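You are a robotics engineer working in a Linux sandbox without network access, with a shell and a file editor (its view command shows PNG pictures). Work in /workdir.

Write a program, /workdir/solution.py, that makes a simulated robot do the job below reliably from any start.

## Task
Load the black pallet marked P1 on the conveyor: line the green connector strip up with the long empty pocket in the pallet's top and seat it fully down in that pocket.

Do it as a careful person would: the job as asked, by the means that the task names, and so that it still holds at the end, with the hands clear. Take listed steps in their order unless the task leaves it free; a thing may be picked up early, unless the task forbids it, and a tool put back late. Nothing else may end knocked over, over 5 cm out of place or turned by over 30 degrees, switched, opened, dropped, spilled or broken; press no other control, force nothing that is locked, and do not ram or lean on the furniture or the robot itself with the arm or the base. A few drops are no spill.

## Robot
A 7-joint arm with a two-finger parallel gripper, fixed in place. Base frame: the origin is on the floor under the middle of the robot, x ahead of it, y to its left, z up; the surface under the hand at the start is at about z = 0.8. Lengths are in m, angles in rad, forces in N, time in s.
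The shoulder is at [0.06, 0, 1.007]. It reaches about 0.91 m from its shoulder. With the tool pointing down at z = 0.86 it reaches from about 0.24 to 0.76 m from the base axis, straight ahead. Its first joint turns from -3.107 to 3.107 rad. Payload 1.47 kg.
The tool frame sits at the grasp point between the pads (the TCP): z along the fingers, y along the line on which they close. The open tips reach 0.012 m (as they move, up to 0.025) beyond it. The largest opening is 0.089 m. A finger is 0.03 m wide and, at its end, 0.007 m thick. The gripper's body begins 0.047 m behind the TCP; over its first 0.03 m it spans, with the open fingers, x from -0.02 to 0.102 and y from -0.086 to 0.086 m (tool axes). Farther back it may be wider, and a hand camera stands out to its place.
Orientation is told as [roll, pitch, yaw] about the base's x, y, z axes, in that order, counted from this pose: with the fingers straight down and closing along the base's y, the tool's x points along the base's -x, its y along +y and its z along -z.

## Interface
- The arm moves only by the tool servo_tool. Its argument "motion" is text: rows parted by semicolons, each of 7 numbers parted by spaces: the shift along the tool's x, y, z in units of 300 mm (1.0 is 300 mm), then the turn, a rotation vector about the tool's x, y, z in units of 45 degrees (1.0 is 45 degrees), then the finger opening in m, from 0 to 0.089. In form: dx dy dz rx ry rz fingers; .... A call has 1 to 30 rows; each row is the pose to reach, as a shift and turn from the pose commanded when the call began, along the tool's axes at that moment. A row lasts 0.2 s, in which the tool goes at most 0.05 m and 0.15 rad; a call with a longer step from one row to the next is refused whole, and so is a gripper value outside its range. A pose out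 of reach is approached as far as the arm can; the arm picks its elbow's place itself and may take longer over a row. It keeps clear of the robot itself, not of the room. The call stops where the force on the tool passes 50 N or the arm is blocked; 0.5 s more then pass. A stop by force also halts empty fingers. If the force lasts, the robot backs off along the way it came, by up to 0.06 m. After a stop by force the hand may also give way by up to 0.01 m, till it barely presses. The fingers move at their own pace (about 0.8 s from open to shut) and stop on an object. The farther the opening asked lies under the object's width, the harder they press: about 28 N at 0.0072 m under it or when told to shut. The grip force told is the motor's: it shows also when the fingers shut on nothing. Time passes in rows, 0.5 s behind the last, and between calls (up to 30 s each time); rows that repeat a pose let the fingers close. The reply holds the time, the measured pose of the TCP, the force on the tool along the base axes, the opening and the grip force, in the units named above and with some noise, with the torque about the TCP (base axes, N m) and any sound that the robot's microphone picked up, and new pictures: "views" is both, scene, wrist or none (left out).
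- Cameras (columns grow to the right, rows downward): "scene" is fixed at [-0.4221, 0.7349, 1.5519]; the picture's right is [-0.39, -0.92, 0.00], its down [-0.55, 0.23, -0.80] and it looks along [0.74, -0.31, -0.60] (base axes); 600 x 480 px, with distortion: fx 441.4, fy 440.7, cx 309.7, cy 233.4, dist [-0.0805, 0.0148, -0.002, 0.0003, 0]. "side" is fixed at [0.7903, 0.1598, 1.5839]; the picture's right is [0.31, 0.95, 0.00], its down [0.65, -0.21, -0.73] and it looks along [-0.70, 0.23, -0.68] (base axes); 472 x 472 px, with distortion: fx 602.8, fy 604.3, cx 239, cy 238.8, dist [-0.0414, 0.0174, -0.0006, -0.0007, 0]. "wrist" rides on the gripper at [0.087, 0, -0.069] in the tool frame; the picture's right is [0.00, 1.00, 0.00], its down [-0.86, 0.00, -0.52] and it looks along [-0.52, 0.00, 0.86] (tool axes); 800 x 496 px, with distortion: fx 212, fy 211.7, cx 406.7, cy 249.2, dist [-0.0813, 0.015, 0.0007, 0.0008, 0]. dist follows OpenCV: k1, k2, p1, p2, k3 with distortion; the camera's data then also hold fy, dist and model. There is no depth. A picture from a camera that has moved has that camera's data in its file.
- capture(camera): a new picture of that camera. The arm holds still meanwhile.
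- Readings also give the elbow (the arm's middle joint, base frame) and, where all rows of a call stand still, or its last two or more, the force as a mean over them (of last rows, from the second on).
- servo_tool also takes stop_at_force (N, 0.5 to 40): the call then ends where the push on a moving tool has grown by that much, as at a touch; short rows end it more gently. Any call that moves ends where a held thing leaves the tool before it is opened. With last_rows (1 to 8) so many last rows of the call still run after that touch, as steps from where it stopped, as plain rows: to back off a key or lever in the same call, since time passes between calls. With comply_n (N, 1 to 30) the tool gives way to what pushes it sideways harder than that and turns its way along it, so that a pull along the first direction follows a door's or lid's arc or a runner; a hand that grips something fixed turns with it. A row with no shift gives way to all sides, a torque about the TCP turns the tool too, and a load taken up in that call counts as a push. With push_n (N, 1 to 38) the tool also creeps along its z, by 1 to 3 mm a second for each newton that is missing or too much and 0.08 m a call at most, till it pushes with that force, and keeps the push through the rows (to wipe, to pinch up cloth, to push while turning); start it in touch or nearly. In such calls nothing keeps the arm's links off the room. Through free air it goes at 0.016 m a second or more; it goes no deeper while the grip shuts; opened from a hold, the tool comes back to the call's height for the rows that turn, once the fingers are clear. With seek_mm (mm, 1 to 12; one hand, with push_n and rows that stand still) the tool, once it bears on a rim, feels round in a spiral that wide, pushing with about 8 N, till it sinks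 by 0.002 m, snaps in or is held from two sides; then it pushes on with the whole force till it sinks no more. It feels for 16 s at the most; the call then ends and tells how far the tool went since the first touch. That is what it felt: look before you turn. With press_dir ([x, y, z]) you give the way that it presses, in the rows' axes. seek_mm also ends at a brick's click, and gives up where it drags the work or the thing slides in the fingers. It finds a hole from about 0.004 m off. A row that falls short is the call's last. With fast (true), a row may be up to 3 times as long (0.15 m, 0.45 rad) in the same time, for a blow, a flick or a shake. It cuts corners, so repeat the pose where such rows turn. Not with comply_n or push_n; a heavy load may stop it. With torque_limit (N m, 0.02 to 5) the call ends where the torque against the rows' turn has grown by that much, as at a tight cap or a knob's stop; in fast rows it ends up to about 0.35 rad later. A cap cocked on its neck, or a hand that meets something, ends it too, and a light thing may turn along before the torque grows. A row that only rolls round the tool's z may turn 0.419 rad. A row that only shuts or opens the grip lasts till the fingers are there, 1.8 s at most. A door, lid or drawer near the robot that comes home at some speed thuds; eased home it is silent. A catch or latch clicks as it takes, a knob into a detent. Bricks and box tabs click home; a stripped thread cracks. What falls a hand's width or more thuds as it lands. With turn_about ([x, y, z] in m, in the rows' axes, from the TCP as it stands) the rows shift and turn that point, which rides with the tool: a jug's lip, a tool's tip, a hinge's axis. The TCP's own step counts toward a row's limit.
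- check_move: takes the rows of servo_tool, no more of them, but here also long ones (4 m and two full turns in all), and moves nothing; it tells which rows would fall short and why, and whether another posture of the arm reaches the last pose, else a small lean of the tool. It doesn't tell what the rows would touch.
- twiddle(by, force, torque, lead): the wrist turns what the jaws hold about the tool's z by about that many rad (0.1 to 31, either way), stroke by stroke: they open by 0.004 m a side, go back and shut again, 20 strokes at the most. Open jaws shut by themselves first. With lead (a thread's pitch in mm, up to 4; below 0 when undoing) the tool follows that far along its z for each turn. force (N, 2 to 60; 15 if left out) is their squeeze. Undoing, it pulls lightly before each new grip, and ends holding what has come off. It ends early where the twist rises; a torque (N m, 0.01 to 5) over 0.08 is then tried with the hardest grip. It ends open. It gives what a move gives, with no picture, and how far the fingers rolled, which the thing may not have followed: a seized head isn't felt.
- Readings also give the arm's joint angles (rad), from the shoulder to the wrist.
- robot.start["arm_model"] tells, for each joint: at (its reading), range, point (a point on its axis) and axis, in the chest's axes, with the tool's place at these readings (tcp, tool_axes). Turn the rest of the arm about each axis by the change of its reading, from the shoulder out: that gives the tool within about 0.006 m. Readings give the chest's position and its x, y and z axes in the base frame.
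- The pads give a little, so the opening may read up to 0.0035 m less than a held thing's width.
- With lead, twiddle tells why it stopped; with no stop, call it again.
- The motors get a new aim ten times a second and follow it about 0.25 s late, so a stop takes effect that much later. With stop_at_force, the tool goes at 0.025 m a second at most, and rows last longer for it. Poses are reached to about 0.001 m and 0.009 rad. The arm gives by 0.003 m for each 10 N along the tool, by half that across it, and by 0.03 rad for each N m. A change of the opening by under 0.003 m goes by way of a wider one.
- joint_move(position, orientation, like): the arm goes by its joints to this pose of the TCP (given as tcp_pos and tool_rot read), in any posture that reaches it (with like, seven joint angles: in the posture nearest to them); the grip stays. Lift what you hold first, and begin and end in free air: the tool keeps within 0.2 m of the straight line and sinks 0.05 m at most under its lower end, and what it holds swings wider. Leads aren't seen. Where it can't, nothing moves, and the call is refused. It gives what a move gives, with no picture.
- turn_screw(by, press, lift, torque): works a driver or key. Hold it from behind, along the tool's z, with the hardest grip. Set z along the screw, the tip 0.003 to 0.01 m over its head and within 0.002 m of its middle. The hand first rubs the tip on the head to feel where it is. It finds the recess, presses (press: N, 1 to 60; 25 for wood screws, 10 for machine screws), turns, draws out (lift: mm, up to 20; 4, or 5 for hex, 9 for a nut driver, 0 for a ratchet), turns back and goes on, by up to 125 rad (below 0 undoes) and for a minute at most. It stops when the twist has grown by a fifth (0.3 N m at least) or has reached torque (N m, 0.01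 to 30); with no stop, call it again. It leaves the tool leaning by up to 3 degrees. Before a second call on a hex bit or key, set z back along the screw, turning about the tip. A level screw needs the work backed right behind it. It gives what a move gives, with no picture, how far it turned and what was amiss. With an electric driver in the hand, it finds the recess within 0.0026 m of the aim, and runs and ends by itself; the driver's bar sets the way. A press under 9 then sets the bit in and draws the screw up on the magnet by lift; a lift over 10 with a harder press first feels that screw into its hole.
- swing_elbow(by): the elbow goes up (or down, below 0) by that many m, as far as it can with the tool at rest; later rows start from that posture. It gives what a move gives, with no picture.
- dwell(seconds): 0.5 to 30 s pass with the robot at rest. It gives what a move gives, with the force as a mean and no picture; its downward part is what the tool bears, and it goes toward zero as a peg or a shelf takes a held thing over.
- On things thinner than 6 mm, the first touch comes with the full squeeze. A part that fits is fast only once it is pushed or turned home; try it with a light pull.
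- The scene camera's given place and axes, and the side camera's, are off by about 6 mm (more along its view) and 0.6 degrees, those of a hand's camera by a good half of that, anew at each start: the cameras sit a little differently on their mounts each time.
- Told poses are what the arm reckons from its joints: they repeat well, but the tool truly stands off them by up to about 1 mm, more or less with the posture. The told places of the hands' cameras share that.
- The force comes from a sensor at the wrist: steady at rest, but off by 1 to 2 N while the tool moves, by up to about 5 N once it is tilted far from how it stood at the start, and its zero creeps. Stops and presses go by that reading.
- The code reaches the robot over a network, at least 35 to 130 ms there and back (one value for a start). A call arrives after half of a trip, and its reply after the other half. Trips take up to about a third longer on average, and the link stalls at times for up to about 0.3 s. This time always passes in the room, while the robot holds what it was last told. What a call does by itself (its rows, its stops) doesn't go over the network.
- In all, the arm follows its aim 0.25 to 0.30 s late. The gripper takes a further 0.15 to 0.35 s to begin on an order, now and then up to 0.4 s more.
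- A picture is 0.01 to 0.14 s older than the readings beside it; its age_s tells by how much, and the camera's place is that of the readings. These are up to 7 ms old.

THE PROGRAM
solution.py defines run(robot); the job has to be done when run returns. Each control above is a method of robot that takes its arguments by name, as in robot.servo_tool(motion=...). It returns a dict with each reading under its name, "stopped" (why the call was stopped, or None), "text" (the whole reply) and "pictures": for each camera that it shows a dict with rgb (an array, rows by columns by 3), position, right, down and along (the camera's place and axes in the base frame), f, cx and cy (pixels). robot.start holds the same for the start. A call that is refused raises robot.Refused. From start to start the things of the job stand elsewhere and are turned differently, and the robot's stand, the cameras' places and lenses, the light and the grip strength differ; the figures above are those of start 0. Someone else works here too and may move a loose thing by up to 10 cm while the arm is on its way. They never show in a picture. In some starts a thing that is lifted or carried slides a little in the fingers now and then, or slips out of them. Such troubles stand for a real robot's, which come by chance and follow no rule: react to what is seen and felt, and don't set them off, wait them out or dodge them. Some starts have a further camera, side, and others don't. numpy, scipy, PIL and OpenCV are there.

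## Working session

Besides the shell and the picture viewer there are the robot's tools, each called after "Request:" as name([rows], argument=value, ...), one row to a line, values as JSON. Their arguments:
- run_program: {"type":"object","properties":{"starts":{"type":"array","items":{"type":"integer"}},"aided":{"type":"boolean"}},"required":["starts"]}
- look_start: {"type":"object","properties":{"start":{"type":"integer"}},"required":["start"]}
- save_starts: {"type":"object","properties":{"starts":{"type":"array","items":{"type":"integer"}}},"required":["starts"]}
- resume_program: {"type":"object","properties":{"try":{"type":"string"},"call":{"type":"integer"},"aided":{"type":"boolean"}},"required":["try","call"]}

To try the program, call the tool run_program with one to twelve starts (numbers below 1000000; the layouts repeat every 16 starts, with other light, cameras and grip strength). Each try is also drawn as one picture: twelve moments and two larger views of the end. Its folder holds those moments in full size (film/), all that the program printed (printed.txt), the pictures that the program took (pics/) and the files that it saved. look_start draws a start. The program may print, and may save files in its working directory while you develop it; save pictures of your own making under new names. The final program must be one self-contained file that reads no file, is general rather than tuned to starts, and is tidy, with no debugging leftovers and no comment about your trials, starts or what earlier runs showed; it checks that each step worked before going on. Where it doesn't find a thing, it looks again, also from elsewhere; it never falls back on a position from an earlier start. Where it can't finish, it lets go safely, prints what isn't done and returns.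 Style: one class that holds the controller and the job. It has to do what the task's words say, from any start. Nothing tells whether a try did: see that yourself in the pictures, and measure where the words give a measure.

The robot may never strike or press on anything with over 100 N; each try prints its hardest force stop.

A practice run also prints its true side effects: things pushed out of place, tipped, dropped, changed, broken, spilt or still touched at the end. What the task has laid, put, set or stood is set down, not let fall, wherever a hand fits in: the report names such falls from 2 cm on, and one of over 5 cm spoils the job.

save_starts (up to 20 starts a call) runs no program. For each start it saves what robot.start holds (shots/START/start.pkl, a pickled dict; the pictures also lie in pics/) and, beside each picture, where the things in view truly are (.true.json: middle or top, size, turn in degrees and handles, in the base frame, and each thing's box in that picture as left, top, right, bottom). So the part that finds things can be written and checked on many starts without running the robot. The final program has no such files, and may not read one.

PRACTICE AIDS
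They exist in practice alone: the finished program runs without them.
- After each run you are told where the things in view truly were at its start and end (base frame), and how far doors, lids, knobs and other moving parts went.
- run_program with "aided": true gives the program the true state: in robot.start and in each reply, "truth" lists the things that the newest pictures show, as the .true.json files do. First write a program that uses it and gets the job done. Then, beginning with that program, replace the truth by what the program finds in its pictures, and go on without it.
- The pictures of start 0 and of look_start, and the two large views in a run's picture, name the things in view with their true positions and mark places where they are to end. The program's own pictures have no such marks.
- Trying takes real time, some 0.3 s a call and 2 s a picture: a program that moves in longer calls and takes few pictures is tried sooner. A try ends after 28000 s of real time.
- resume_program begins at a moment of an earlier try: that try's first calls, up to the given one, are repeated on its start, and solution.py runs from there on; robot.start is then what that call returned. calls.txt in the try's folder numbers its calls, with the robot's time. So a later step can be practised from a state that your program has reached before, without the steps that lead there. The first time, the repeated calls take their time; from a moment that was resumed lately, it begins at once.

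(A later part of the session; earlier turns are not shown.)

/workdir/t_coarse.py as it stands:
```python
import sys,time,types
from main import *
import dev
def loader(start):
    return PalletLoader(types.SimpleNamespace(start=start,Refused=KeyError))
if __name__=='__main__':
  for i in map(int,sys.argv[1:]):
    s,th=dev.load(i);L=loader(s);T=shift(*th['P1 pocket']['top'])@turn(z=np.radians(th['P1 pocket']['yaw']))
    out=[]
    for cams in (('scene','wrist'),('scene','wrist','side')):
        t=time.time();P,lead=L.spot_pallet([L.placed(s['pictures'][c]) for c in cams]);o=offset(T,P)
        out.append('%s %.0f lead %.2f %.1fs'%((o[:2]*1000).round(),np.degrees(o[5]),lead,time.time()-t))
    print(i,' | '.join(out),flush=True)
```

```bash
cd /workdir && sed -n 330,620p main.py
```

```text
        size, fine = round(2 * half / cell) + 1, 4
        image = np.full((size * fine, size * fine), surround, np.uint8)
        eye = np.array(eye)

        def draw(points, grey, width=0., height=0., closed=True):
            points = (eye[:2] + (points - eye[:2]) * eye[2] / (eye[2] - height)) @ turn(z=yaw)[:2, :2].T
            pixels = [np.round(((points + half) / cell * fine + (fine - 1) / 2) * 16).astype(np.int32)]
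            if width:
                cv2.polylines(image, pixels, closed, grey, max(1, round(width / cell * fine)), cv2.LINE_AA, 4)
            else:
                cv2.fillPoly(image, pixels, grey, cv2.LINE_AA, 4)

        angles = np.linspace(-np.pi / 2, np.pi / 2, 24)
        arc = np.c_[np.cos(angles), np.sin(angles)]
        draw(PLATE, 100)
        for screw in SCREWS:
            draw(screw + np.r_[arc, -arc] * .0039, 200)
        draw(SOCKET + np.r_[arc, -arc] * .0039, 0, .0004)
        end = arc * .0081 + (.0264, 0)
        draw(OVAL + np.r_[end, -end], 220, .0005)
        letter = np.r_[[(-.0073, -.0042), (-.0073, .0043)], arc[::-1] * .0027 + (-.0032, .0016), [(-.0073, -.0011)]]
        for stroke in (letter, [(.0028, .0028), (.0052, .0044), (.0052, -.0043)], [(.0026, -.0044), (.0078, -.0044)]):
            draw(LABEL + stroke, 255, .0019, closed=False)
        for rim, facing in ((RIM_INNER, -1), (RIM_OUTER, 1)):
            corners = QUADRANTS * rim
            for side in np.stack([corners, np.roll(corners, -1, axis=0)], axis=1):
                if facing * (eye[:2] - side[0]) @ side.mean(axis=0) > 0:
                    draw(side, 65, .0005)
            draw(corners, 0, max(.0005, .4 * cell), RIM_HEIGHT)
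        return cv2.resize(image, (size, size), interpolation=cv2.INTER_AREA).astype(np.float32)

    def spot_pallet(self, pictures):
        """The likeliest pallet pose within the arm's reach, and its lead over any other place."""
        middle, half, cell, size = np.array([.38, 0]), np.array([.52, .82]), .002, .088
        yaws = np.radians(np.arange(0, 360, 6))
        lines = [self.edge_field(self.draw_pallet(size, cell, yaw=yaw)) for yaw in yaws]
        marks = [self.draw_pallet(size, cell, yaw=yaw, surround=100) for yaw in yaws]
        marks = [blur(mark, .7) - blur(mark, 2.5) for mark in marks]
        votes = 0
        for picture in pictures:
            view, covered = self.plan_view(picture, shift(*middle, PALLET_TOP), half, cell)
            if not covered.any():
                continue
            edges = self.edge_field(view, covered) * covered[..., None]
            spots = blur(view, .7) - blur(view, 2.5)
            spots = covered * spots / np.sqrt(blur(spots ** 2, 3) + 9 * np.median(spots[covered] ** 2) + 1e-8)
            fits = (cv2.matchTemplate(edges, line / norm(line), cv2.TM_CCORR)
                    + 2 * cv2.matchTemplate(spots, mark / norm(mark), cv2.TM_CCORR)
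                    for line, mark in zip(lines, marks))
            votes = votes + np.array([blur(cv2.dilate(fit, np.ones((11, 11))), 2)[::2, ::2] for fit in fits])
        x, y = np.meshgrid(*[low + 2 * cell * np.arange(count)
                             for low, count in zip(middle - half + size, votes.shape[:0:-1])])
        votes *= (np.cos(yaws[:, None, None] - np.arctan2(y, x)) > 0) & (abs(np.hypot(x, y) - .6) < .22)
        k, row, column = np.unravel_index(votes.argmax(), votes.shape)
        rival = votes[:, np.hypot(x - x[row, column], y - y[row, column]) > .08].max()
        return shift(x[row, column], y[row, column], PALLET_TOP) @ turn(z=yaws[k]), votes.max() / rival

    def match_pallet(self, picture, guess, window, yaws):
        """The pallet pose near a guess that explains a close picture best, and the match from 0 to 1."""
        half, cell = .068, .001
        pattern = self.edge_field(self.draw_pallet(half, cell, offset(guess, picture['pose'])[:3]))
        found = []
        for height, yaw in product(np.linspace(-.012, .012, 7), yaws):
            frame = guess @ shift(z=height) @ turn(z=yaw)
            field = self.edge_field(*self.plan_view(picture, frame, half + window, cell))
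            cells, score = self.best_match(field, pattern)
            found.append((frame @ shift(*cells * cell), score))
        return max(found, key=lambda match: match[1])

    def landmarks(self, picture, window):
        """The pallet's landmarks that a picture shows: their places on the pallet and their pixels."""
        half, cell = .08, .0004
        field = self.edge_field(*self.plan_view(picture, self.pocket, half, cell), sigma=.9)
        drawing = self.draw_pallet(half, cell, offset(self.pocket, picture['pose'])[:3])
        pattern, margin = self.edge_field(drawing, sigma=.9), round(window / cell)
        points, seen = [], []
        for x, y, a, b in LANDMARKS:
            left, right, low, high = (round((value + half) / cell) for value in (x - a, x + a, y - b, y + b))
            around = field[low - margin:high + margin + 1, left - margin:right + margin + 1]
            cells, score = self.best_match(around, pattern[low:high + 1, left:right + 1])
            if score > .3:
                points.append((x, y, 0))
                seen.append((*(cells * cell + (x, y)), 0))
        return np.reshape(points, (-1, 3)), self.project(picture, place(self.pocket, np.reshape(seen, (-1, 3))))

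    def adjust(self, pictures, sightings, pocket_play, mount_play):
        """Fits the pocket's pose and the camera's mount to sightings; returns how many of them agree."""
        play = np.r_[pocket_play, np.full(6, mount_play)]

        def unpack(scaled):
            change = scaled * play
            return self.pocket @ shift(*change[:3]) @ turn(z=change[3]), self.mount + change[4:]

        def misses(scaled):
            pocket, mount = unpack(scaled)
            return np.concatenate([self.project(self.placed(picture, mount), place(pocket, points)) - pixels
                                   for picture, (points, pixels) in zip(pictures, sightings)])

        best = least_squares(lambda scaled: np.r_[misses(scaled).ravel(), .3 * scaled], np.zeros(10),
                             loss='soft_l1', f_scale=.5).x
        agreeing = np.sum(norm(misses(best), axis=1) < 1.5)
        self.pocket, self.mount = unpack(best)
        return agreeing

    def survey(self):
        """Measures the pocket and the wrist camera's mount from several sides; returns whether that worked."""
        self.pocket, score = self.match_pallet(self.look_from(self.at(-.08, 0, 1.1)), self.station @ shift(z=PALLET_TOP),
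                                               .04, np.radians(np.arange(-10, 11, 2)))
        if score < .55:
            return False
        self.station = shift(z=-self.pocket[2, 3]) @ self.pocket
        stands = [(-.07, 0, 1.1), (-.03, .035, 1.03, -.8), (-.04, 0, 1.03), (-.03, -.035, 1.03, .8),
                  (-.035, -.01, 1.03, 0, 0, .4)]
        pictures = [self.look_from(self.at(*stand)) for stand in stands]
        corners = np.c_[PLATE, np.zeros(4)]
        poses = [self.match_pallet(picture, self.pocket, .025, np.radians([-3, -1.5, 0, 1.5, 3]))[0]
                 for picture in pictures]
        sightings = [(corners, self.project(picture, place(pose, corners))) for picture, pose in zip(pictures, poses)]
        agreeing = self.adjust(pictures, sightings, np.full(4, .05), .007)
        for window in (.003, .002, .0016):
            pictures = [self.placed(picture, self.mount) for picture in pictures]
            sightings = [self.landmarks(picture, window) for picture in pictures]
            agreeing = self.adjust(pictures, sightings, np.full(4, .05), .007)
        self.station = shift(z=-self.pocket[2, 3]) @ self.pocket
        return agreeing >= 25 and abs(self.pocket[2, 3] - PALLET_TOP) < .006

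    def find_pallet(self):
        """Finds the pallet in the first pictures, or else in further ones taken from high up."""
        pictures = [self.placed(picture) for picture in self.robot.start['pictures'].values()]
        for azimuths in ((), (.7, 0, -.7), (-1.1, -.35, .35, 1.1)):
            for azimuth in azimuths:
                lookout = turn(z=azimuth) @ shift(.36, 0, 1.27) @ turn(x=np.pi) @ turn(y=.3)
                pictures.append(self.look_from(lookout))
            pallet, lead = self.spot_pallet(pictures)
            if lead > 1.15 or azimuths:
                self.station, self.mount = shift(z=-PALLET_TOP) @ pallet, np.zeros(6)
                if self.survey():
                    return True
        raise RuntimeError('pallet P1 was not found')

    def follow_pocket(self, pictures):
        """Checks the pocket's place in close pictures; returns whether its landmarks were there."""
        before = self.pocket
        sightings = [self.landmarks(picture, .0028) for picture in pictures]
        if self.adjust(pictures, sightings, (.001, .001, .0001, .005), 0) < 4:
            self.pocket = before
            return False
        return True

    # ---- Finding the strip

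    @staticmethod
    def tinted(picture):
        """The picture with maps of its greenness: absolute, relative, and relative without cyan and yellow."""
        rgb = picture['rgb'].astype(np.float32)
        cast = np.median(rgb / (rgb.mean(axis=2, keepdims=True) + 1), axis=(0, 1))
        red, green, blue = np.moveaxis(rgb * cast.mean() / cast, 2, 0)
        chroma, light = blur(green - (red + blue) / 2, .7), blur(green, 1) + 15
        return {**picture, 'chroma': chroma, 'green': blur(chroma, .7) / light,
                'pure': blur(green - np.maximum(red, blue), 1) / light}

    @staticmethod
    def green_outlines(picture):
        """The convex outlines of the picture's green patches, the largest first."""
        mask = ((picture['green'] > .085) & (picture['pure'] > .015)).astype(np.uint8)
        mask = cv2.morphologyEx(mask, cv2.MORPH_OPEN, np.ones((3, 3)))
        count, labels = cv2.connectedComponents(mask)
        seeds = np.bincount(labels[picture['pure'] > .06], minlength=count) > 8
        mask = mask * seeds[labels]
        _, labels = cv2.connectedComponents(cv2.dilate(mask, np.ones((21, 21))))
        sizes = np.bincount(labels[mask > 0], minlength=1)
        return [cv2.convexHull(np.argwhere((labels == k) & (mask > 0))[:, ::-1].astype(np.float32))[:, 0]
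                for k in np.argsort(-sizes)[:4] if sizes[k] > 80]

    def fit_outline(self, picture, outline, guess, play):
        """The pose near a guess at which the strip fills an outline, and the misfit."""
        angles = np.linspace(0, 2 * np.pi, 36, endpoint=False)
        ways = np.array([np.cos(angles), np.sin(angles)])
        extent = (outline @ ways).max(axis=0)

        def misses(scaled):
            corners = self.project(picture, place(guess @ nudge(scaled * play), STRIP_CORNERS))
            return np.r_[((corners @ ways).max(axis=0) - extent) / 2, scaled]

        best = least_squares(misses, np.zeros(6), loss='soft_l1', max_nfev=30)
        return guess @ nudge(best.x * play), best.cost

    def find_edges(self, picture, strip, reach):
        """Points on the strip's silhouette, and the pixel and normal of the green edge beside each."""
        eye = place(inv(strip), picture['pose'][:3, 3])
        points, tangents = [], []
        for axis, (a, b) in product(range(3), QUADRANTS):
            i, j = (axis + 1) % 3, (axis + 2) % 3
            if (a * eye[i] > STRIP_HALF[i]) != (b * eye[j] > STRIP_HALF[j]):
                for along in np.arange(.0025 - STRIP_HALF[axis], STRIP_HALF[axis] - .002, .001 if axis else .002):
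                    points.append(np.roll([along, a * STRIP_HALF[i], b * STRIP_HALF[j]], axis))
                    tangents.append(np.eye(3)[axis] * 1e-4)
        points = np.array(points)
        pixels = self.project(picture, place(strip, points))
        normals = (self.project(picture, place(strip, points + tangents)) - pixels)[:, ::-1] * (1, -1)
        normals *= (np.sign(((pixels - pixels.mean(axis=0)) * normals).sum(axis=1)) / norm(normals, axis=1))[:, None]
        steps = np.arange(-reach, reach + .01, .25)
        inner, outer = (self.sample(picture['chroma'], pixels[:, None] + (steps + side)[:, None] * normals[:, None])
                        for side in (-.75, .75))
        fall = inner - outer
        peak, strength = fall.argmax(axis=1), fall.max(axis=1)
        weights = np.maximum(fall - .6 * strength[:, None], 0) * (abs(steps - steps[peak, None]) < 1.6)
        pixels = pixels + (weights @ steps / (weights.sum(axis=1) + 1e-9))[:, None] * normals
        good = (peak > 0) & (peak < len(steps) - 1) & (strength > .25 * np.percentile(strength, 75))
        return points[good], pixels[good], normals[good]

    def fit_edges(self, pictures, guess, play):
        """The pose near a guess whose silhouette lies on the green edges of all the pictures."""
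        play, scaled = np.r_[play, .3], np.zeros(7)     # the last unknown is the edges' bias in pixels
        for reach in (5, 3, 2):
            edges = [self.find_edges(picture, guess @ nudge(scaled * play), reach) for picture in pictures]

            def misses(trial):
                strip = guess @ nudge(trial * play)
                miss = np.concatenate([((self.project(picture, place(strip, points)) - pixels) * normals).sum(axis=1)
                                       for picture, (points, pixels, normals) in zip(pictures, edges)])
                miss += trial[6] * play[6]
                return np.r_[miss / np.sqrt(1 + abs(miss) * 6 / reach), trial]

            scaled = least_squares(misses, scaled, max_nfev=30).x
        return guess @ nudge(scaled * play)

    def overlap(self, picture, outline, strip):
        model = cv2.convexHull(self.project(picture, place(strip, STRIP_CORNERS)).astype(np.float32))
        shared = cv2.intersectConvexConvex(model, outline)[0]
        return shared / (cv2.contourArea(model) + cv2.contourArea(outline) - shared)

    def resting_guesses(self, picture, outline):
        """Ways in which the strip could lie to make an outline: pose, its play and a handicap."""
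        for (floor, loose), side in product(((TABLE, 0), (.95, 1), (PALLET_TOP, 1)), (0, 1)):
            height = floor + STRIP_HALF[2 - side]
            if picture['pose'][2, 3] < height + .04:
                continue
            middle, size, angle = cv2.minAreaRect(self.on_plane(picture, outline, height)[:, :2].astype(np.float32))
            if .06 < max(size) < .14 and np.hypot(*middle) < 1:
                yaw = np.radians(angle + 90 * (size[1] > size[0]))
                lift, tilt = (.006, .12) if loose else (.0003, .005)
                play = [.01, lift, .01, tilt, .2, tilt] if side else [.01, .01, lift, tilt, tilt, .2]
                yield shift(*middle, height) @ turn(z=yaw) @ turn(x=side * np.pi / 2), np.array(play), 2 * loose + side

    def label_contrast(self, picture, strip):
        """How green the middle line of the strip's upper face is, against the lines beside it."""
        x, y = np.meshgrid(np.linspace(-.036, .036, 60), (-.009, 0, .009))
        points = place(strip, np.dstack([x, y, np.full_like(x, STRIP_HALF[2])]))
        left, middle, right = self.sample(picture['green'], self.project(picture, points)).mean(axis=1)
        return 2 * middle / (left + right)

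    def sight_strip(self, picture, expected=None):
        """The strip's pose if the picture shows it whole, else None; its axes keep to the expected ones."""
        picture = self.tinted(picture)
        for outline in self.green_outlines(picture):
            guesses = list(self.resting_guesses(picture, outline))
            if self.held is not None:
                guesses = [(expected, np.array([.006, .002, .006, .05, .2, .05]), 0)]
            fits = [(*self.fit_outline(picture, outline, guess, play), play, handicap)
                    for guess, play, handicap in guesses]
            for strip, _, play, _ in sorted(fits, key=lambda fit: fit[1] + fit[3])[:2]:
                strip = self.fit_edges([picture], strip, play)
                if self.overlap(picture, outline, strip) > .82:
                    return self.orient(picture, strip, expected)
        return None

    def orient(self, picture, strip, expected):
        """Settles which way the strip's axes point: z out of the labels, x as expected or else outward."""
        eye = place(inv(strip), picture['pose'][:3, 3])
        if self.held is None and abs(eye[2]) > .35 * norm(eye):
            facing = strip if eye[2] > 0 else strip @ turn(x=np.pi)
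            strip = facing if self.label_contrast(picture, facing) < .85 else facing @ turn(x=np.pi)
        elif strip[:3, 2] @ ((0, 0, 1) if expected is None else expected[:3, 2]) < 0:
            strip = strip @ turn(x=np.pi)
        way = strip[:3, 3] * (1, 1, 0) if expected is None else expected[:3, 0]
        return strip if strip[:3, 0] @ way > 0 else strip @ turn(z=np.pi)

    def find_strip(self):
        """Looks for the strip from where the hand is, then from round the station."""
        strip = self.sight_strip(self.look())
        lookouts = [(-.12, .25, 1.05), (-.05, 0, 1.07), (-.1, .2, .9), (-.22, .2, .9), (-.12, .42, 1.),
                    (-.04, .17, 1.07, -.8), (-.15, .25, 1.15, .8), (-.12, 0, 1.1, -.8)]
        for lookout in (self.at(*stand) for stand in lookouts):
            if strip is None and self.reachable(lookout, OPEN):
                strip = self.sight_strip(self.look_from(lookout))
        if strip is None:
            raise RuntimeError('the strip is not to be seen')
        return strip

    def sight_held(self, picture):
```

```bash
cd /workdir && sed -n 620,850p main.py; echo ------; cat tracer.py; echo ------; cat replay.py; ls runs
```

```text
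    def sight_held(self, picture):
        """Measures how the strip sits in the fingers."""
        strip = self.sight_strip(picture, self.tool() @ self.held)
        if strip is None:
            raise RuntimeError('the strip is not to be seen in the hand')
        self.held = inv(self.tool()) @ strip
        return strip

    # ---- Taking the strip

    @staticmethod
    def resting(strip):
        """The strip's frame rolled so that z points up, and by how many quarter turns."""
        quarters = max(range(4), key=lambda k: (strip @ turn(x=k * np.pi / 2))[2, 2])
        return strip @ turn(x=quarters * np.pi / 2), quarters

    @staticmethod
    def fingers_at(frame, pitch):
        """The tool pose that has its lowest fingertip edge at a frame, leaning back by pitch."""
        return frame @ turn(x=np.pi) @ turn(y=pitch) @ shift(.015 * np.sign(pitch), 0, -FINGERTIP)

    @staticmethod
    def short_of(pose):
        return shift(z=.02) @ pose @ shift(z=-.04)

    def workable(self, pose, opening):
        return self.reachable(pose, opening) and self.reachable(self.short_of(pose), OPEN)

    def plan_grasp(self, strip, pitches=(0, .1, -.1, .2)):
        """The most upright and central grasp across the strip that fits there, or None."""
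        rest, quarters = self.resting(strip)
        height = 0 if quarters % 2 else GRIP_HEIGHT - STRIP_HALF[2]
        choices = product(pitches, (0, .008, -.008, .016, -.016), (0, np.pi))
        for pitch, along, flip in sorted(choices, key=lambda choice: abs(choice[0]) + 10 * abs(choice[1])):
            edge = along - .015 * np.sign(pitch) * np.cos(pitch)
            grasp = self.fingers_at(rest @ turn(z=flip) @ shift(edge, 0, height), pitch)
            if self.workable(grasp, OPEN):
                return grasp
        return None

    def way_out(self, strip):
        """The shift by which a strip is slid towards the clear spot."""
        way = (self.at(*CLEAR_SPOT, 0) - strip)[:3, 3] * (1, 1, 0)
        return shift(*way * min(1, .09 / norm(way)))

    def plan_slide(self, strip):
        """A pose of the shut fingertips on top of the strip from which they can slide it out, or None."""
        rest, quarters = self.resting(strip)
        top = STRIP_HALF[1 if quarters % 2 else 2]
        choices = product((0, .3, .6, .9, 1.2), (0, .018, -.018, .035, -.035), np.radians(np.arange(0, 360, 30)))
        for pitch, along, heading in sorted(choices, key=lambda c: c[0] + 20 * abs(c[1]) + .1 * abs(wrap(c[2]))):
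            touch = self.fingers_at(rest @ shift(along, 0, top) @ turn(z=heading), pitch)
            if self.workable(touch, 0) and self.workable(self.way_out(strip) @ touch, 0):
                return touch
        return None

    def plan(self, strip):
        """The next thing to do with a lying strip, and the tool pose for it."""
        upside_down = self.resting(strip)[1] == 2
        grasp = self.plan_grasp(strip, (1.05,)) if upside_down else None
        if grasp is None:
            grasp = self.plan_grasp(strip)
        if grasp is not None:
            return self.pick, grasp
        touch = self.plan_slide(strip) if strip[2, 3] < TABLE + .03 else None
        if touch is None:
            raise RuntimeError('the strip lies where the hand cannot get at it')
        return self.slide, touch

    def fetch(self, strip):
        """Goes to the strip, after it if it has been moved, and picks it up or slides it clear."""
        for _ in range(4):
            action, pose = self.plan(strip)
            seen = self.sight_strip(self.look_from(self.short_of(pose)), strip)
            if seen is None:
                break
            if near(self.resting(seen)[0], self.resting(strip)[0], .004, .08) and seen[:3, 2] @ strip[:3, 2] > 0:
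                return action(seen, seen @ inv(strip) @ pose)
            strip = seen
        raise RuntimeError('the strip is no longer where it was')

    def slide(self, strip, touch):
        """Presses lightly on a strip that cannot be gripped where it lies, and slides it into the open."""
        self.set_fingers(0)
        self.straight(shift(z=.01) @ touch)
        self.straight(shift(z=-.004) @ touch, .003, stop_at_force=3)
        if self.state['stopped']:
            self.straight(self.way_out(strip) @ self.tool(), .006, push_n=6, press_dir=list(-touch[2, :3]))
        self.straight(self.short_of(self.tool()))

    def pick(self, strip, grasp):
        self.straight(shift(z=.02) @ grasp)
        self.straight(grasp, .004, stop_at_force=5)
        seen = self.sight_strip(self.look(), strip)
        if seen is not None and near(seen, strip, .006, .15) and near(self.tool(), grasp, .004, .05):
            self.set_fingers(0)
            if abs(self.state['width'] - 2 * STRIP_HALF[1 + self.resting(strip)[1] % 2]) < .005:
                self.held = inv(self.tool()) @ seen
                self.straight(self.short_of(self.tool()))
                return
            self.set_fingers(OPEN)
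        self.straight(self.short_of(grasp))
        raise RuntimeError('the strip was not between the fingers')

    # ---- Putting the strip down

    def release(self):
        self.held = None
        self.set_fingers(self.state['width'] + .014)
        self.straight(shift(z=.01) @ self.tool() @ shift(z=-.035))

    def set_down(self, attitude, wanted=lambda strip: True):
        """Sets the strip on the clear spot in an attitude, at a yaw that suits the arm and wanted."""
        lift = TABLE - place(attitude, STRIP_CORNERS)[:, 2].min()
        yaws = np.radians([0, 30, -30, 60, -60, 90, -90, 120, -120, 150, -150, 180])
        for (du, dv), yaw in product(((0, 0), (-.04, .06), (.05, .06)), yaws):
            strip = self.station @ shift(CLEAR_SPOT[0] + du, CLEAR_SPOT[1] + dv, lift) @ turn(z=yaw) @ attitude
            pose = strip @ inv(self.held)
            if self.reachable(pose, OPEN) and self.reachable(shift(z=.05) @ pose, OPEN) and wanted(strip):
                self.travel(shift(z=.05) @ pose)
                self.straight(shift(z=.015) @ pose)
                self.straight(shift(z=-.015) @ pose, .003, stop_at_force=3)
                return self.release()
        raise RuntimeError('there is no place to set the strip down')

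    def turn_over(self, strip):
        """Takes a held strip that is not label side up one step towards lying that way."""
        if self.resting(strip)[1] % 2:
            self.set_down(turn(x=.85))
        elif self.tool()[2, 2] < -.8:
            self.set_down(turn(x=np.pi), lambda lying: self.plan_grasp(lying, (1.05,)) is not None)
        else:
            self.set_down(turn(y=np.sign(self.held[0, 0] + self.held[2, 0]) * 1.85) @ turn(x=np.pi))

    def seat(self, over, aside=(0, 0)):
        """The tool pose that holds the strip lined up with the pocket, its foot so far over the floor."""
        half_turn = turn(z=0 if self.held[0, 0] > 0 else np.pi)
        return self.pocket @ shift(*aside, over + STRIP_HALF[2]) @ half_turn @ inv(self.held)

    def foot_height(self, strip):
        """How far the highest corner of the strip's foot is over the pocket's floor."""
        return place(inv(self.pocket) @ strip, STRIP_CORNERS[::2])[:, 2].max()

    def carry(self):
        """Brings the strip low over the table to the pallet, and checks that the pocket is still there."""
        stands = [(-.045, 0, 1.035)]
        if self.tool()[2, 3] < PALLET_TOP:
            stands = [(-.07, .2, .89), (-.05, .17, 1.035)] + stands
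        self.travel(*(self.at(*stand) for stand in stands))
        picture = self.look()
        self.sight_held(picture)
        if not self.follow_pocket([picture]) and not self.survey():
            raise RuntimeError('the pocket is no longer where it was')

    def insert(self):
        """Lines the strip up over the pocket, lowers it by feel and lets go once it is down."""
        self.travel(self.seat(.02))
        for aside in ((0, 0), (0, 0), (.0015, 0), (-.0015, 0), (0, .0012), (0, -.0012), (.003, 0), (-.003, 0)):
            for _ in range(4):
                picture = self.look()
                self.sight_held(picture)
                self.follow_pocket([picture])
                hover = self.seat(RIM_HEIGHT + .004, aside)
                if near(self.tool(), hover, .0008, .03):
                    break
                self.straight(hover)
            self.straight(self.seat(-.004, aside), .001, stop_at_force=5)
            if self.foot_height(self.sight_held(self.look())) < .0025:
                return self.release()
            self.straight(shift(z=.008) @ self.tool())
        self.set_down(np.eye(4))
        raise RuntimeError('the strip would not go down into the pocket')

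    def seated(self, strip):
        """Checks from three sides that the strip lies label side up on the pocket's floor."""
        if norm(offset(self.pocket, strip)[:2]) > .008 or strip[2, 2] < .9:
            return False
        stands = [(-.04, 0, 1.04), (-.03, .035, 1.04, -.8), (-.03, -.035, 1.04, .8)]
        pictures = [self.tinted(self.look_from(self.at(*stand))) for stand in stands]
        self.follow_pocket(pictures)
        strip = self.fit_edges(pictures, strip, [.005, .005, .005, .1, .1, .1])
        foot = place(inv(self.pocket) @ strip, STRIP_CORNERS[::2])
        return (abs(foot[:, :2]) < RIM_INNER + .0012).all() and self.foot_height(strip) < .002

    # ---- The job

    def step(self):
        """Does the next thing that the strip needs; returns whether it is seated."""
        if self.held is not None:
            strip = self.sight_held(self.look())
            if self.resting(strip)[1]:
                self.turn_over(strip)
            else:
                self.carry()
                self.insert()
            return False
        if self.opening != OPEN:
            self.set_fingers(OPEN)
            if self.reachable(self.tool() @ shift(z=-.02), OPEN):
                self.straight(self.tool() @ shift(z=-.02))
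        strip = self.find_strip()
        if self.seated(strip):
            return True
        self.fetch(strip)
        return False

    def attempt(self, action):
        """Runs an action; a setback is reported and gives None."""
        try:
            return action()
        except (RuntimeError, self.robot.Refused) as setback:
            print(f'Setback: {setback}.')
            return None

    def run(self):
        self.set_fingers(OPEN)
        if not self.attempt(self.find_pallet):
            print('Not done: the strip was left where it lay.')
            return
        done = any(self.attempt(self.step) for _ in range(24))
        if self.held is not None:
            self.attempt(lambda: self.set_down(turn(x=-self.resting(self.tool() @ self.held)[1] * np.pi / 2)))
        self.attempt(lambda: self.travel(self.at(-.16, .08, 1.14)))
        print('Done: the strip is seated in P1.' if done else 'Not done: the strip is not seated in P1.')


def run(robot):
    PalletLoader(robot).run()
------


import pickle
np.set_printoptions(suppress=True, linewidth=200)
class Proxy:
    def __init__(s, robot):
        s.r = robot; s.start = robot.start; s.Refused = robot.Refused; s.log = []; s.stack = []; s.last = robot.start; s.strip = None; s.lines = []
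        s.note(robot.start)
    def note(s, reply):
        for t in reply.get('truth', []):
            if t['name'] == 'connector strip': s.strip = t
    def __getattr__(s, name):
        def call(**kw):
            reply = getattr(s.r, name)(**kw); s.note(reply)
            if 'tcp_pos' in reply: s.last = reply
            s.log.append(dict(kind=name, stack=list(s.stack), kw=kw, reply=reply, state=s.last, mount=s.L.mount.copy(), pocket=s.L.pocket, held=s.L.held))
            txt = reply['text']
            odd = [l for l in txt.split('\n') if any(k in l for k in ('leant', 'out of reach', 'blocked', 'left the tool', 'sound', 'hardest'))]
            if odd: s.say('   ! call %d %s %s' % (len(s.log), '/'.join(s.stack), odd))
            return reply
        return call
    def say(s, t): s.lines.append(t)
def traced(P, L, name):
    f = getattr(L, name)
    def g(*a, **k):
        P.stack.append(name); n = len(P.log); out = 'raise'
        try:
            r = f(*a, **k); out = r if isinstance(r, (bool, np.bool_, type(None))) else ''
            return r
        except RuntimeError as e:
            out = 'RAISE %s' % e; raise
        finally:
            P.stack.pop()
            if name not in QUIET and len(P.log) > n:
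                S = P.strip; w = ''
                if S and L.station is not None:
                    w = 'strip %s yaw %.1f tilt %s' % (place(inv(L.station), S['centre']).round(4), (S['yaw'] - np.degrees(np.arctan2(L.station[1, 0], L.station[0, 0])) + 90) % 180 - 90, S['tilt'])
                P.say('%s%s calls %d-%d t %.0f -> %s %s q %s' % (' ' * len(P.stack), name, n + 1, len(P.log), P.last['time_s'], out, w, np.round(P.last['joint angles'], 1)))
    setattr(L, name, g)
QUIET = ('travel', 'straight', 'sight_held', 'set_fingers', 'release', 'fetch')
def run(robot):
    P = Proxy(robot); L = PalletLoader(P); P.L = L
    for name in ('find_pallet', 'find_strip', 'slide', 'pick', 'set_down', 'carry', 'insert', 'seated') + QUIET: traced(P, L, name)
    try: SCENARIO(L) if 'SCENARIO' in globals() else L.run()
    finally:
        pickle.dump((robot.start, P.log), open('log.pkl', 'wb')); open('trace.txt', 'w').write('\n'.join(P.lines) + '\n')
------
import sys,pickle,glob
from t_coarse import *
np.set_printoptions(suppress=True,linewidth=220)
def load(d):
    st,log=pickle.load(open(f'runs/{d}/log.pkl','rb'));return loader(st),log
def truth(e):
    S=[t for t in e['reply'].get('truth',[]) if t['name']=='connector strip']
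    return S[0] if S else None
def use(L,e):
    L.state=e['state'];L.mount=e['mount'];L.pocket=e['pocket'];L.held=e['held']
    return L.placed(e['reply']['pictures']['wrist'],L.mount)
if __name__=='__main__':
    L,log=load(sys.argv[1]);a,b=map(int,sys.argv[2:4]);seat=[]
    for k,e in enumerate(log,1):
        if not a<=k<=b: continue
        if e['kind']!='capture':
            L.state=e['state'];r=e['reply']
            print(k,'/'.join(e['stack']),(offset(e['pocket'],L.tool())[:3]*1000).round(1),r['force'],r['ft_torque'],r['width'],(r['stopped'] or '')[:50]);continue
        pic=use(L,e);S=truth(e)
        if S is None: print(k,'no truth');continue
        G=shift(*S['centre'])@turn(z=np.radians(S['yaw']))
        if (pic['pose'][:3,3]-G[:3,3])@G[:3,0]<0: G=G@turn(z=np.pi)
        E=L.sight_strip(pic,G if L.held is None else L.tool()@L.held)
        if E is None: print(k,'   none');continue
        if E[:3,0]@G[:3,0]<0: E=E@turn(z=np.pi)
        o=offset(G,E);tp=L.tinted(pic);p=offset(L.pocket,E)
        print(k,'   see',(o[:3]*1000).round(1),np.degrees(o[3:]).round(1),'tilt',S['tilt'],'iou %.2f'%L.overlap(tp,L.green_outlines(tp)[0],E),'| pocket',(p[:3]*1000).round(1),np.degrees(p[3:]).round(1),'foot %.1f'%(L.foot_height(E)*1000),S['foot_top_z'])
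        if 'seated' in e['stack']:
            seat.append(tp)
            if len(seat)==3:
                L.follow_pocket(seat);E=L.fit_edges(seat,E,[.005,.005,.005,.1,.1,.1]);print('  FOOT',(place(inv(L.pocket)@E,STRIP_CORNERS[::2])*1000).round(1).tolist());seat=[]
003_start0
004_start0
004_start1
004_start10
004_start13
004_start15
004_start2
005_start21
006_start18
007_start32
007_start33
007_start34
007_start47
```

```bash
cd /workdir && for d in runs/007*; do echo == $d; cat $d/trace.txt | cut -c1-200 | head -40; done; ls runs/007_start33 runs/007_start33/pics | head -60
```

```text
== runs/007_start32
find_pallet calls 2-13 t 26 -> True strip [-0.089   0.4674  0.807 ] yaw 72.6 tilt 0 q [ 0.7  0.2 -0.1  1.7  0.4  1.4 -0.3]
find_strip calls 14-14 t 26 ->  strip [-0.089   0.4674  0.807 ] yaw 72.6 tilt 0 q [ 0.7  0.2 -0.1  1.7  0.4  1.4 -0.3]
 pick calls 19-23 t 44 -> None strip [-0.0897  0.4667  0.867 ] yaw 71.6 tilt 0 q [ 1.4  0.7  0.3  1.2 -0.2  1.2 -0.3]
carry calls 25-26 t 50 -> None strip [-0.0436 -0.001   1.013 ] yaw -0.4 tilt 0 q [ 0.8  0.1 -0.1  1.8  0.   1.3  0. ]
insert calls 27-38 t 62 -> None strip [ 0.0002 -0.0005  0.987 ] yaw 0.6 tilt 0 q [ 0.9  0.2 -0.2  1.5  0.   1.4 -0. ]
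find_strip calls 40-40 t 64 ->  strip [ 0.0002 -0.0005  0.987 ] yaw 0.6 tilt 0 q [ 0.9  0.2 -0.2  1.5  0.   1.4 -0. ]
seated calls 41-46 t 72 -> True strip [ 0.0002 -0.0005  0.987 ] yaw 0.6 tilt 0 q [ 0.8  0.1 -0.1  1.7  0.   1.3 -0.9]
== runs/007_start33
find_pallet calls 2-13 t 26 -> True strip [0.0117 0.3062 0.807 ] yaw -55.4 tilt 0 q [0.8 0.3 0.1 1.6 0.4 1.3 0. ]
find_strip calls 14-14 t 26 ->  strip [0.0117 0.3062 0.807 ] yaw -55.4 tilt 0 q [0.8 0.3 0.1 1.6 0.4 1.3 0. ]
 slide calls 17-20 t 41 -> None strip [-0.0487  0.255   0.807 ] yaw -78.4 tilt 0 q [ 1.3  0.9  0.2  1.  -0.2  0.9  0.1]
find_strip calls 23-23 t 44 ->  strip [-0.0487  0.255   0.807 ] yaw -78.4 tilt 0 q [ 1.3  0.8  0.2  1.1 -0.2  1.   0.1]
 pick calls 26-30 t 54 -> None strip [-0.0487  0.255   0.866 ] yaw -78.4 tilt 0 q [ 1.2  0.9  0.4  1.  -0.3  1.3 -1. ]
carry calls 32-33 t 61 -> None strip [-0.0434 -0.001   1.012 ] yaw 0.6 tilt 0 q [ 1.   0.3  0.   1.4 -0.   1.4  0.3]
insert calls 34-43 t 72 -> None strip [ 0.0012 -0.0006  0.987 ] yaw -0.4 tilt 0 q [1.  0.5 0.  1.1 0.  1.6 0.2]
find_strip calls 45-45 t 73 ->  strip [ 0.0012 -0.0006  0.987 ] yaw -0.4 tilt 0 q [1.  0.5 0.  1.1 0.  1.6 0.2]
seated calls 46-51 t 81 -> False strip [ 0.0012 -0.0006  0.987 ] yaw -0.4 tilt 0 q [ 0.9  0.4  0.2  1.4 -0.1  1.4 -0.6]
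 pick calls 54-58 t 92 -> None strip [-0.0059 -0.0006  1.047 ] yaw -0.4 tilt 0 q [ 1.   0.3  0.1  1.4 -0.1  1.3  0.3]
carry calls 60-61 t 94 -> None strip [-0.0448 -0.0024  1.01  ] yaw -0.4 tilt 9 q [ 1.   0.3  0.1  1.4 -0.   1.4  0.3]
insert calls 62-83 t 115 -> None strip [ 0.0019 -0.0013  0.987 ] yaw -0.4 tilt 0 q [ 1.   0.3  0.1  1.4 -0.1  1.3  0.3]
find_strip calls 85-85 t 117 ->  strip [ 0.0019 -0.0013  0.987 ] yaw -0.4 tilt 0 q [ 1.   0.3  0.1  1.4 -0.1  1.3  0.3]
seated calls 86-91 t 125 -> True strip [ 0.0019 -0.0013  0.987 ] yaw -0.4 tilt 0 q [ 0.8  0.4  0.2  1.4 -0.1  1.4 -0.5]
== runs/007_start34
find_pallet calls 2-13 t 28 -> True strip [0.0397 0.3884 0.807 ] yaw 80.1 tilt 0 q [-0.6  1.  -0.6  0.4  0.8  2.1 -0.8]
find_strip calls 14-14 t 28 ->  strip [0.0397 0.3884 0.807 ] yaw 80.1 tilt 0 q [-0.6  1.  -0.6  0.4  0.8  2.1 -0.8]
 slide calls 17-21 t 47 -> None strip [-0.0342  0.3363  0.807 ] yaw 79.1 tilt 0 q [ 0.2  0.  -0.5  2.4  0.9  0.7 -1.8]
find_strip calls 24-24 t 50 ->  strip [-0.0342  0.3363  0.807 ] yaw 79.1 tilt 0 q [ 0.2 -0.  -0.5  2.4  0.9  0.7 -1.7]
 pick calls 27-31 t 59 -> None strip [-0.0352  0.3363  0.868 ] yaw 79.1 tilt 0 q [ 0.3  0.2 -0.4  2.1  0.1  0.9 -1.5]
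   ! call 33 carry/travel ['stopped in row 17: the held thing left the tool; the commanded pose is now the measured one']
carry calls 33-33 t 63 -> RAISE the strip slipped out of the fingers strip [-0.066   0.2072  0.807 ] yaw -3.9 tilt 0 q [ 0.2  0.1 -0.6  1.8  0.1  1.3 -0.4]
find_strip calls 36-36 t 66 ->  strip [-0.066   0.2072  0.807 ] yaw -3.9 tilt 0 q [ 0.2  0.1 -0.6  1.7  0.1  1.3 -0.4]
 pick calls 39-43 t 75 -> None strip [-0.066   0.2072  0.868 ] yaw -3.9 tilt 0 q [ 0.2  0.1 -0.5  2.1  0.1  0.9 -0.3]
carry calls 45-46 t 80 -> None strip [-0.0417  0.0003  1.012 ] yaw 0.1 tilt 1 q [-0.1  0.5 -0.7  1.3  0.3  1.5 -0.8]
insert calls 47-54 t 89 -> None strip [-0.0007 -0.0007  0.987 ] yaw 0.1 tilt 0 q [-0.3  0.7 -0.6  0.9  0.4  1.7 -0.7]
find_strip calls 56-56 t 91 ->  strip [-0.0007 -0.0007  0.987 ] yaw 0.1 tilt 0 q [-0.3  0.7 -0.6  0.9  0.4  1.7 -0.7]
seated calls 57-62 t 99 -> True strip [-0.0007 -0.0007  0.987 ] yaw 0.1 tilt 0 q [-0.4  0.6 -0.5  1.   0.3  1.5 -1.6]
== runs/007_start47
find_pallet calls 2-13 t 25 -> True strip [-0.2589  0.138   0.807 ] yaw 83.0 tilt 0 q [ 0.7  0.5  0.1  1.2  0.3  1.4 -0. ]
find_strip calls 14-16 t 32 ->  strip [-0.2589  0.138   0.807 ] yaw 83.0 tilt 0 q [ 1.3  0.6  0.2  0.9 -0.1  1.6  0.6]
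 pick calls 19-22 t 40 -> RAISE the strip was not between the fingers strip [-0.2589  0.138   0.807 ] yaw 83.0 tilt 0 q [ 1.   0.1  0.3  2.2 -0.   0.9 -0.9]
find_strip calls 23-23 t 40 ->  strip [-0.2589  0.138   0.807 ] yaw 83.0 tilt 0 q [ 1.   0.1  0.3  2.2 -0.   0.9 -0.9]
 pick calls 26-30 t 48 -> None strip [-0.2581  0.1373  0.867 ] yaw 83.0 tilt 0 q [ 1.   0.1  0.4  2.2 -0.   0.9 -0.9]
carry calls 32-33 t 54 -> None strip [-0.0616  0.0001  1.013 ] yaw -0.0 tilt 1 q [ 0.9  0.5  0.   1.2 -0.   1.5  0.2]
carry calls 35-36 t 56 -> None strip [-0.0623  0.0008  1.013 ] yaw -0.0 tilt 1 q [ 0.9  0.5  0.   1.2 -0.   1.5  0.2]
carry calls 38-39 t 57 -> None strip [-0.0616  0.0001  1.014 ] yaw -0.0 tilt 1 q [ 0.9  0.5  0.   1.2 -0.   1.5  0.2]
carry calls 41-42 t 58 -> None strip [-0.0616  0.0001  1.013 ] yaw -0.0 tilt 1 q [ 0.9  0.5  0.   1.2 -0.   1.5  0.2]
carry calls 44-45 t 60 -> None strip [-0.0609 -0.0006  1.013 ] yaw -0.0 tilt 1 q [ 0.9  0.5  0.   1.2 -0.   1.5  0.2]
carry calls 47-48 t 61 -> None strip [-0.0616  0.0001  1.013 ] yaw -0.0 tilt 1 q [ 0.9  0.5  0.   1.2 -0.   1.5  0.2]
carry calls 50-51 t 62 -> None strip [-0.0616  0.0001  1.013 ] yaw -0.0 tilt 1 q [ 0.9  0.5  0.   1.2 -0.   1.5  0.2]
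carry calls 53-54 t 64 -> None strip [-0.0616  0.0001  1.014 ] yaw -0.0 tilt 1 q [ 0.9  0.5  0.   1.2 -0.   1.5  0.2]
carry calls 56-57 t 65 -> None strip [-0.0616  0.0001  1.013 ] yaw -0.0 tilt 1 q [ 0.9  0.5  0.   1.2 -0.   1.5  0.2]
carry calls 59-60 t 66 -> None strip [-0.0616  0.0001  1.014 ] yaw -0.0 tilt 1 q [ 0.9  0.5  0.   1.2 -0.   1.5  0.2]
carry calls 62-63 t 68 -> None strip [-0.0616  0.0001  1.014 ] yaw -0.0 tilt 1 q [ 0.9  0.5  0.   1.2 -0.   1.5  0.2]
carry calls 65-66 t 69 -> None strip [-0.0616  0.0001  1.013 ] yaw -0.0 tilt 1 q [ 0.9  0.5  0.   1.2 -0.   1.5  0.2]
carry calls 68-69 t 70 -> None strip [-0.0616  0.0001  1.013 ] yaw -0.0 tilt 1 q [ 0.9  0.5  0.   1.2 -0.   1.5  0.2]
carry calls 71-72 t 72 -> None strip [-0.0616  0.0001  1.013 ] yaw -0.0 tilt 1 q [ 0.9  0.5  0.   1.2 -0.   1.5  0.2]
carry calls 74-75 t 73 -> None strip [-0.0616  0.0001  1.014 ] yaw -0.0 tilt 1 q [ 0.9  0.5  0.   1.2 -0.   1.5  0.2]
carry calls 77-78 t 74 -> None strip [-0.0616  0.0001  1.013 ] yaw -0.0 tilt 1 q [ 0.9  0.5  0.   1.2 -0.   1.5  0.2]
carry calls 80-81 t 76 -> None strip [-0.0616  0.0001  1.014 ] yaw -0.0 tilt 1 q [ 0.9  0.5  0.   1.2 -0.   1.5  0.2]
carry calls 83-84 t 77 -> None strip [-0.0609 -0.0006  1.013 ] yaw -0.0 tilt 1 q [ 0.9  0.5  0.   1.2 -0.   1.5  0.2]
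carry calls 86-87 t 78 -> None strip [-0.0616  0.0001  1.014 ] yaw -0.0 tilt 1 q [ 0.9  0.5  0.   1.2 -0.   1.5  0.2]
carry calls 89-90 t 80 -> None strip [-0.0616  0.0001  1.013 ] yaw -0.0 tilt 1 q [ 0.9  0.5  0.   1.2 -0.   1.5  0.2]
carry calls 92-93 t 81 -> None strip [-0.0616  0.0001  1.013 ] yaw -0.0 tilt 1 q [ 0.9  0.5  0.   1.2 -0.   1.5  0.2]
carry calls 95-96 t 82 -> None strip [-0.0609 -0.0006  1.013 ] yaw -0.0 tilt 1 q [ 0.9  0.5  0.   1.2 -0.   1.5  0.2]
set_down calls 97-101 t 92 -> None strip [-0.1386  0.2596  0.807 ] yaw -0.0 tilt 0 q [ 1.3  0.6  0.1  1.4 -0.1  1.1  0.7]
runs/007_start33:
calls.txt
film
film.png
log.pkl
pics
printed.txt
solution.py
trace.txt

runs/007_start33/pics:
000_scene.json
000_scene.png
000_side.json
000_side.png
000_wrist.json
000_wrist.png
004_wrist.json
004_wrist.png
006_wrist.json
006_wrist.png
008_wrist.json
008_wrist.png
011_wrist.json
011_wrist.png
013_wrist.json
013_wrist.png
015_wrist.json
015_wrist.png
016_wrist.json
016_wrist.png
019_wrist.json
019_wrist.png
028_wrist.json
028_wrist.png
030_wrist.json
030_wrist.png
034_wrist.json
034_wrist.png
038_wrist.json
038_wrist.png
041_wrist.json
041_wrist.png
043_wrist.json
043_wrist.png
045_wrist.json
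045_wrist.png
047_wrist.json
047_wrist.png
050_wrist.json
050_wrist.png
055_wrist.json
055_wrist.png
057_wrist.json
057_wrist.png
059_wrist.json
059_wrist.png
062_wrist.json
062_wrist.png
064_wrist.json
```

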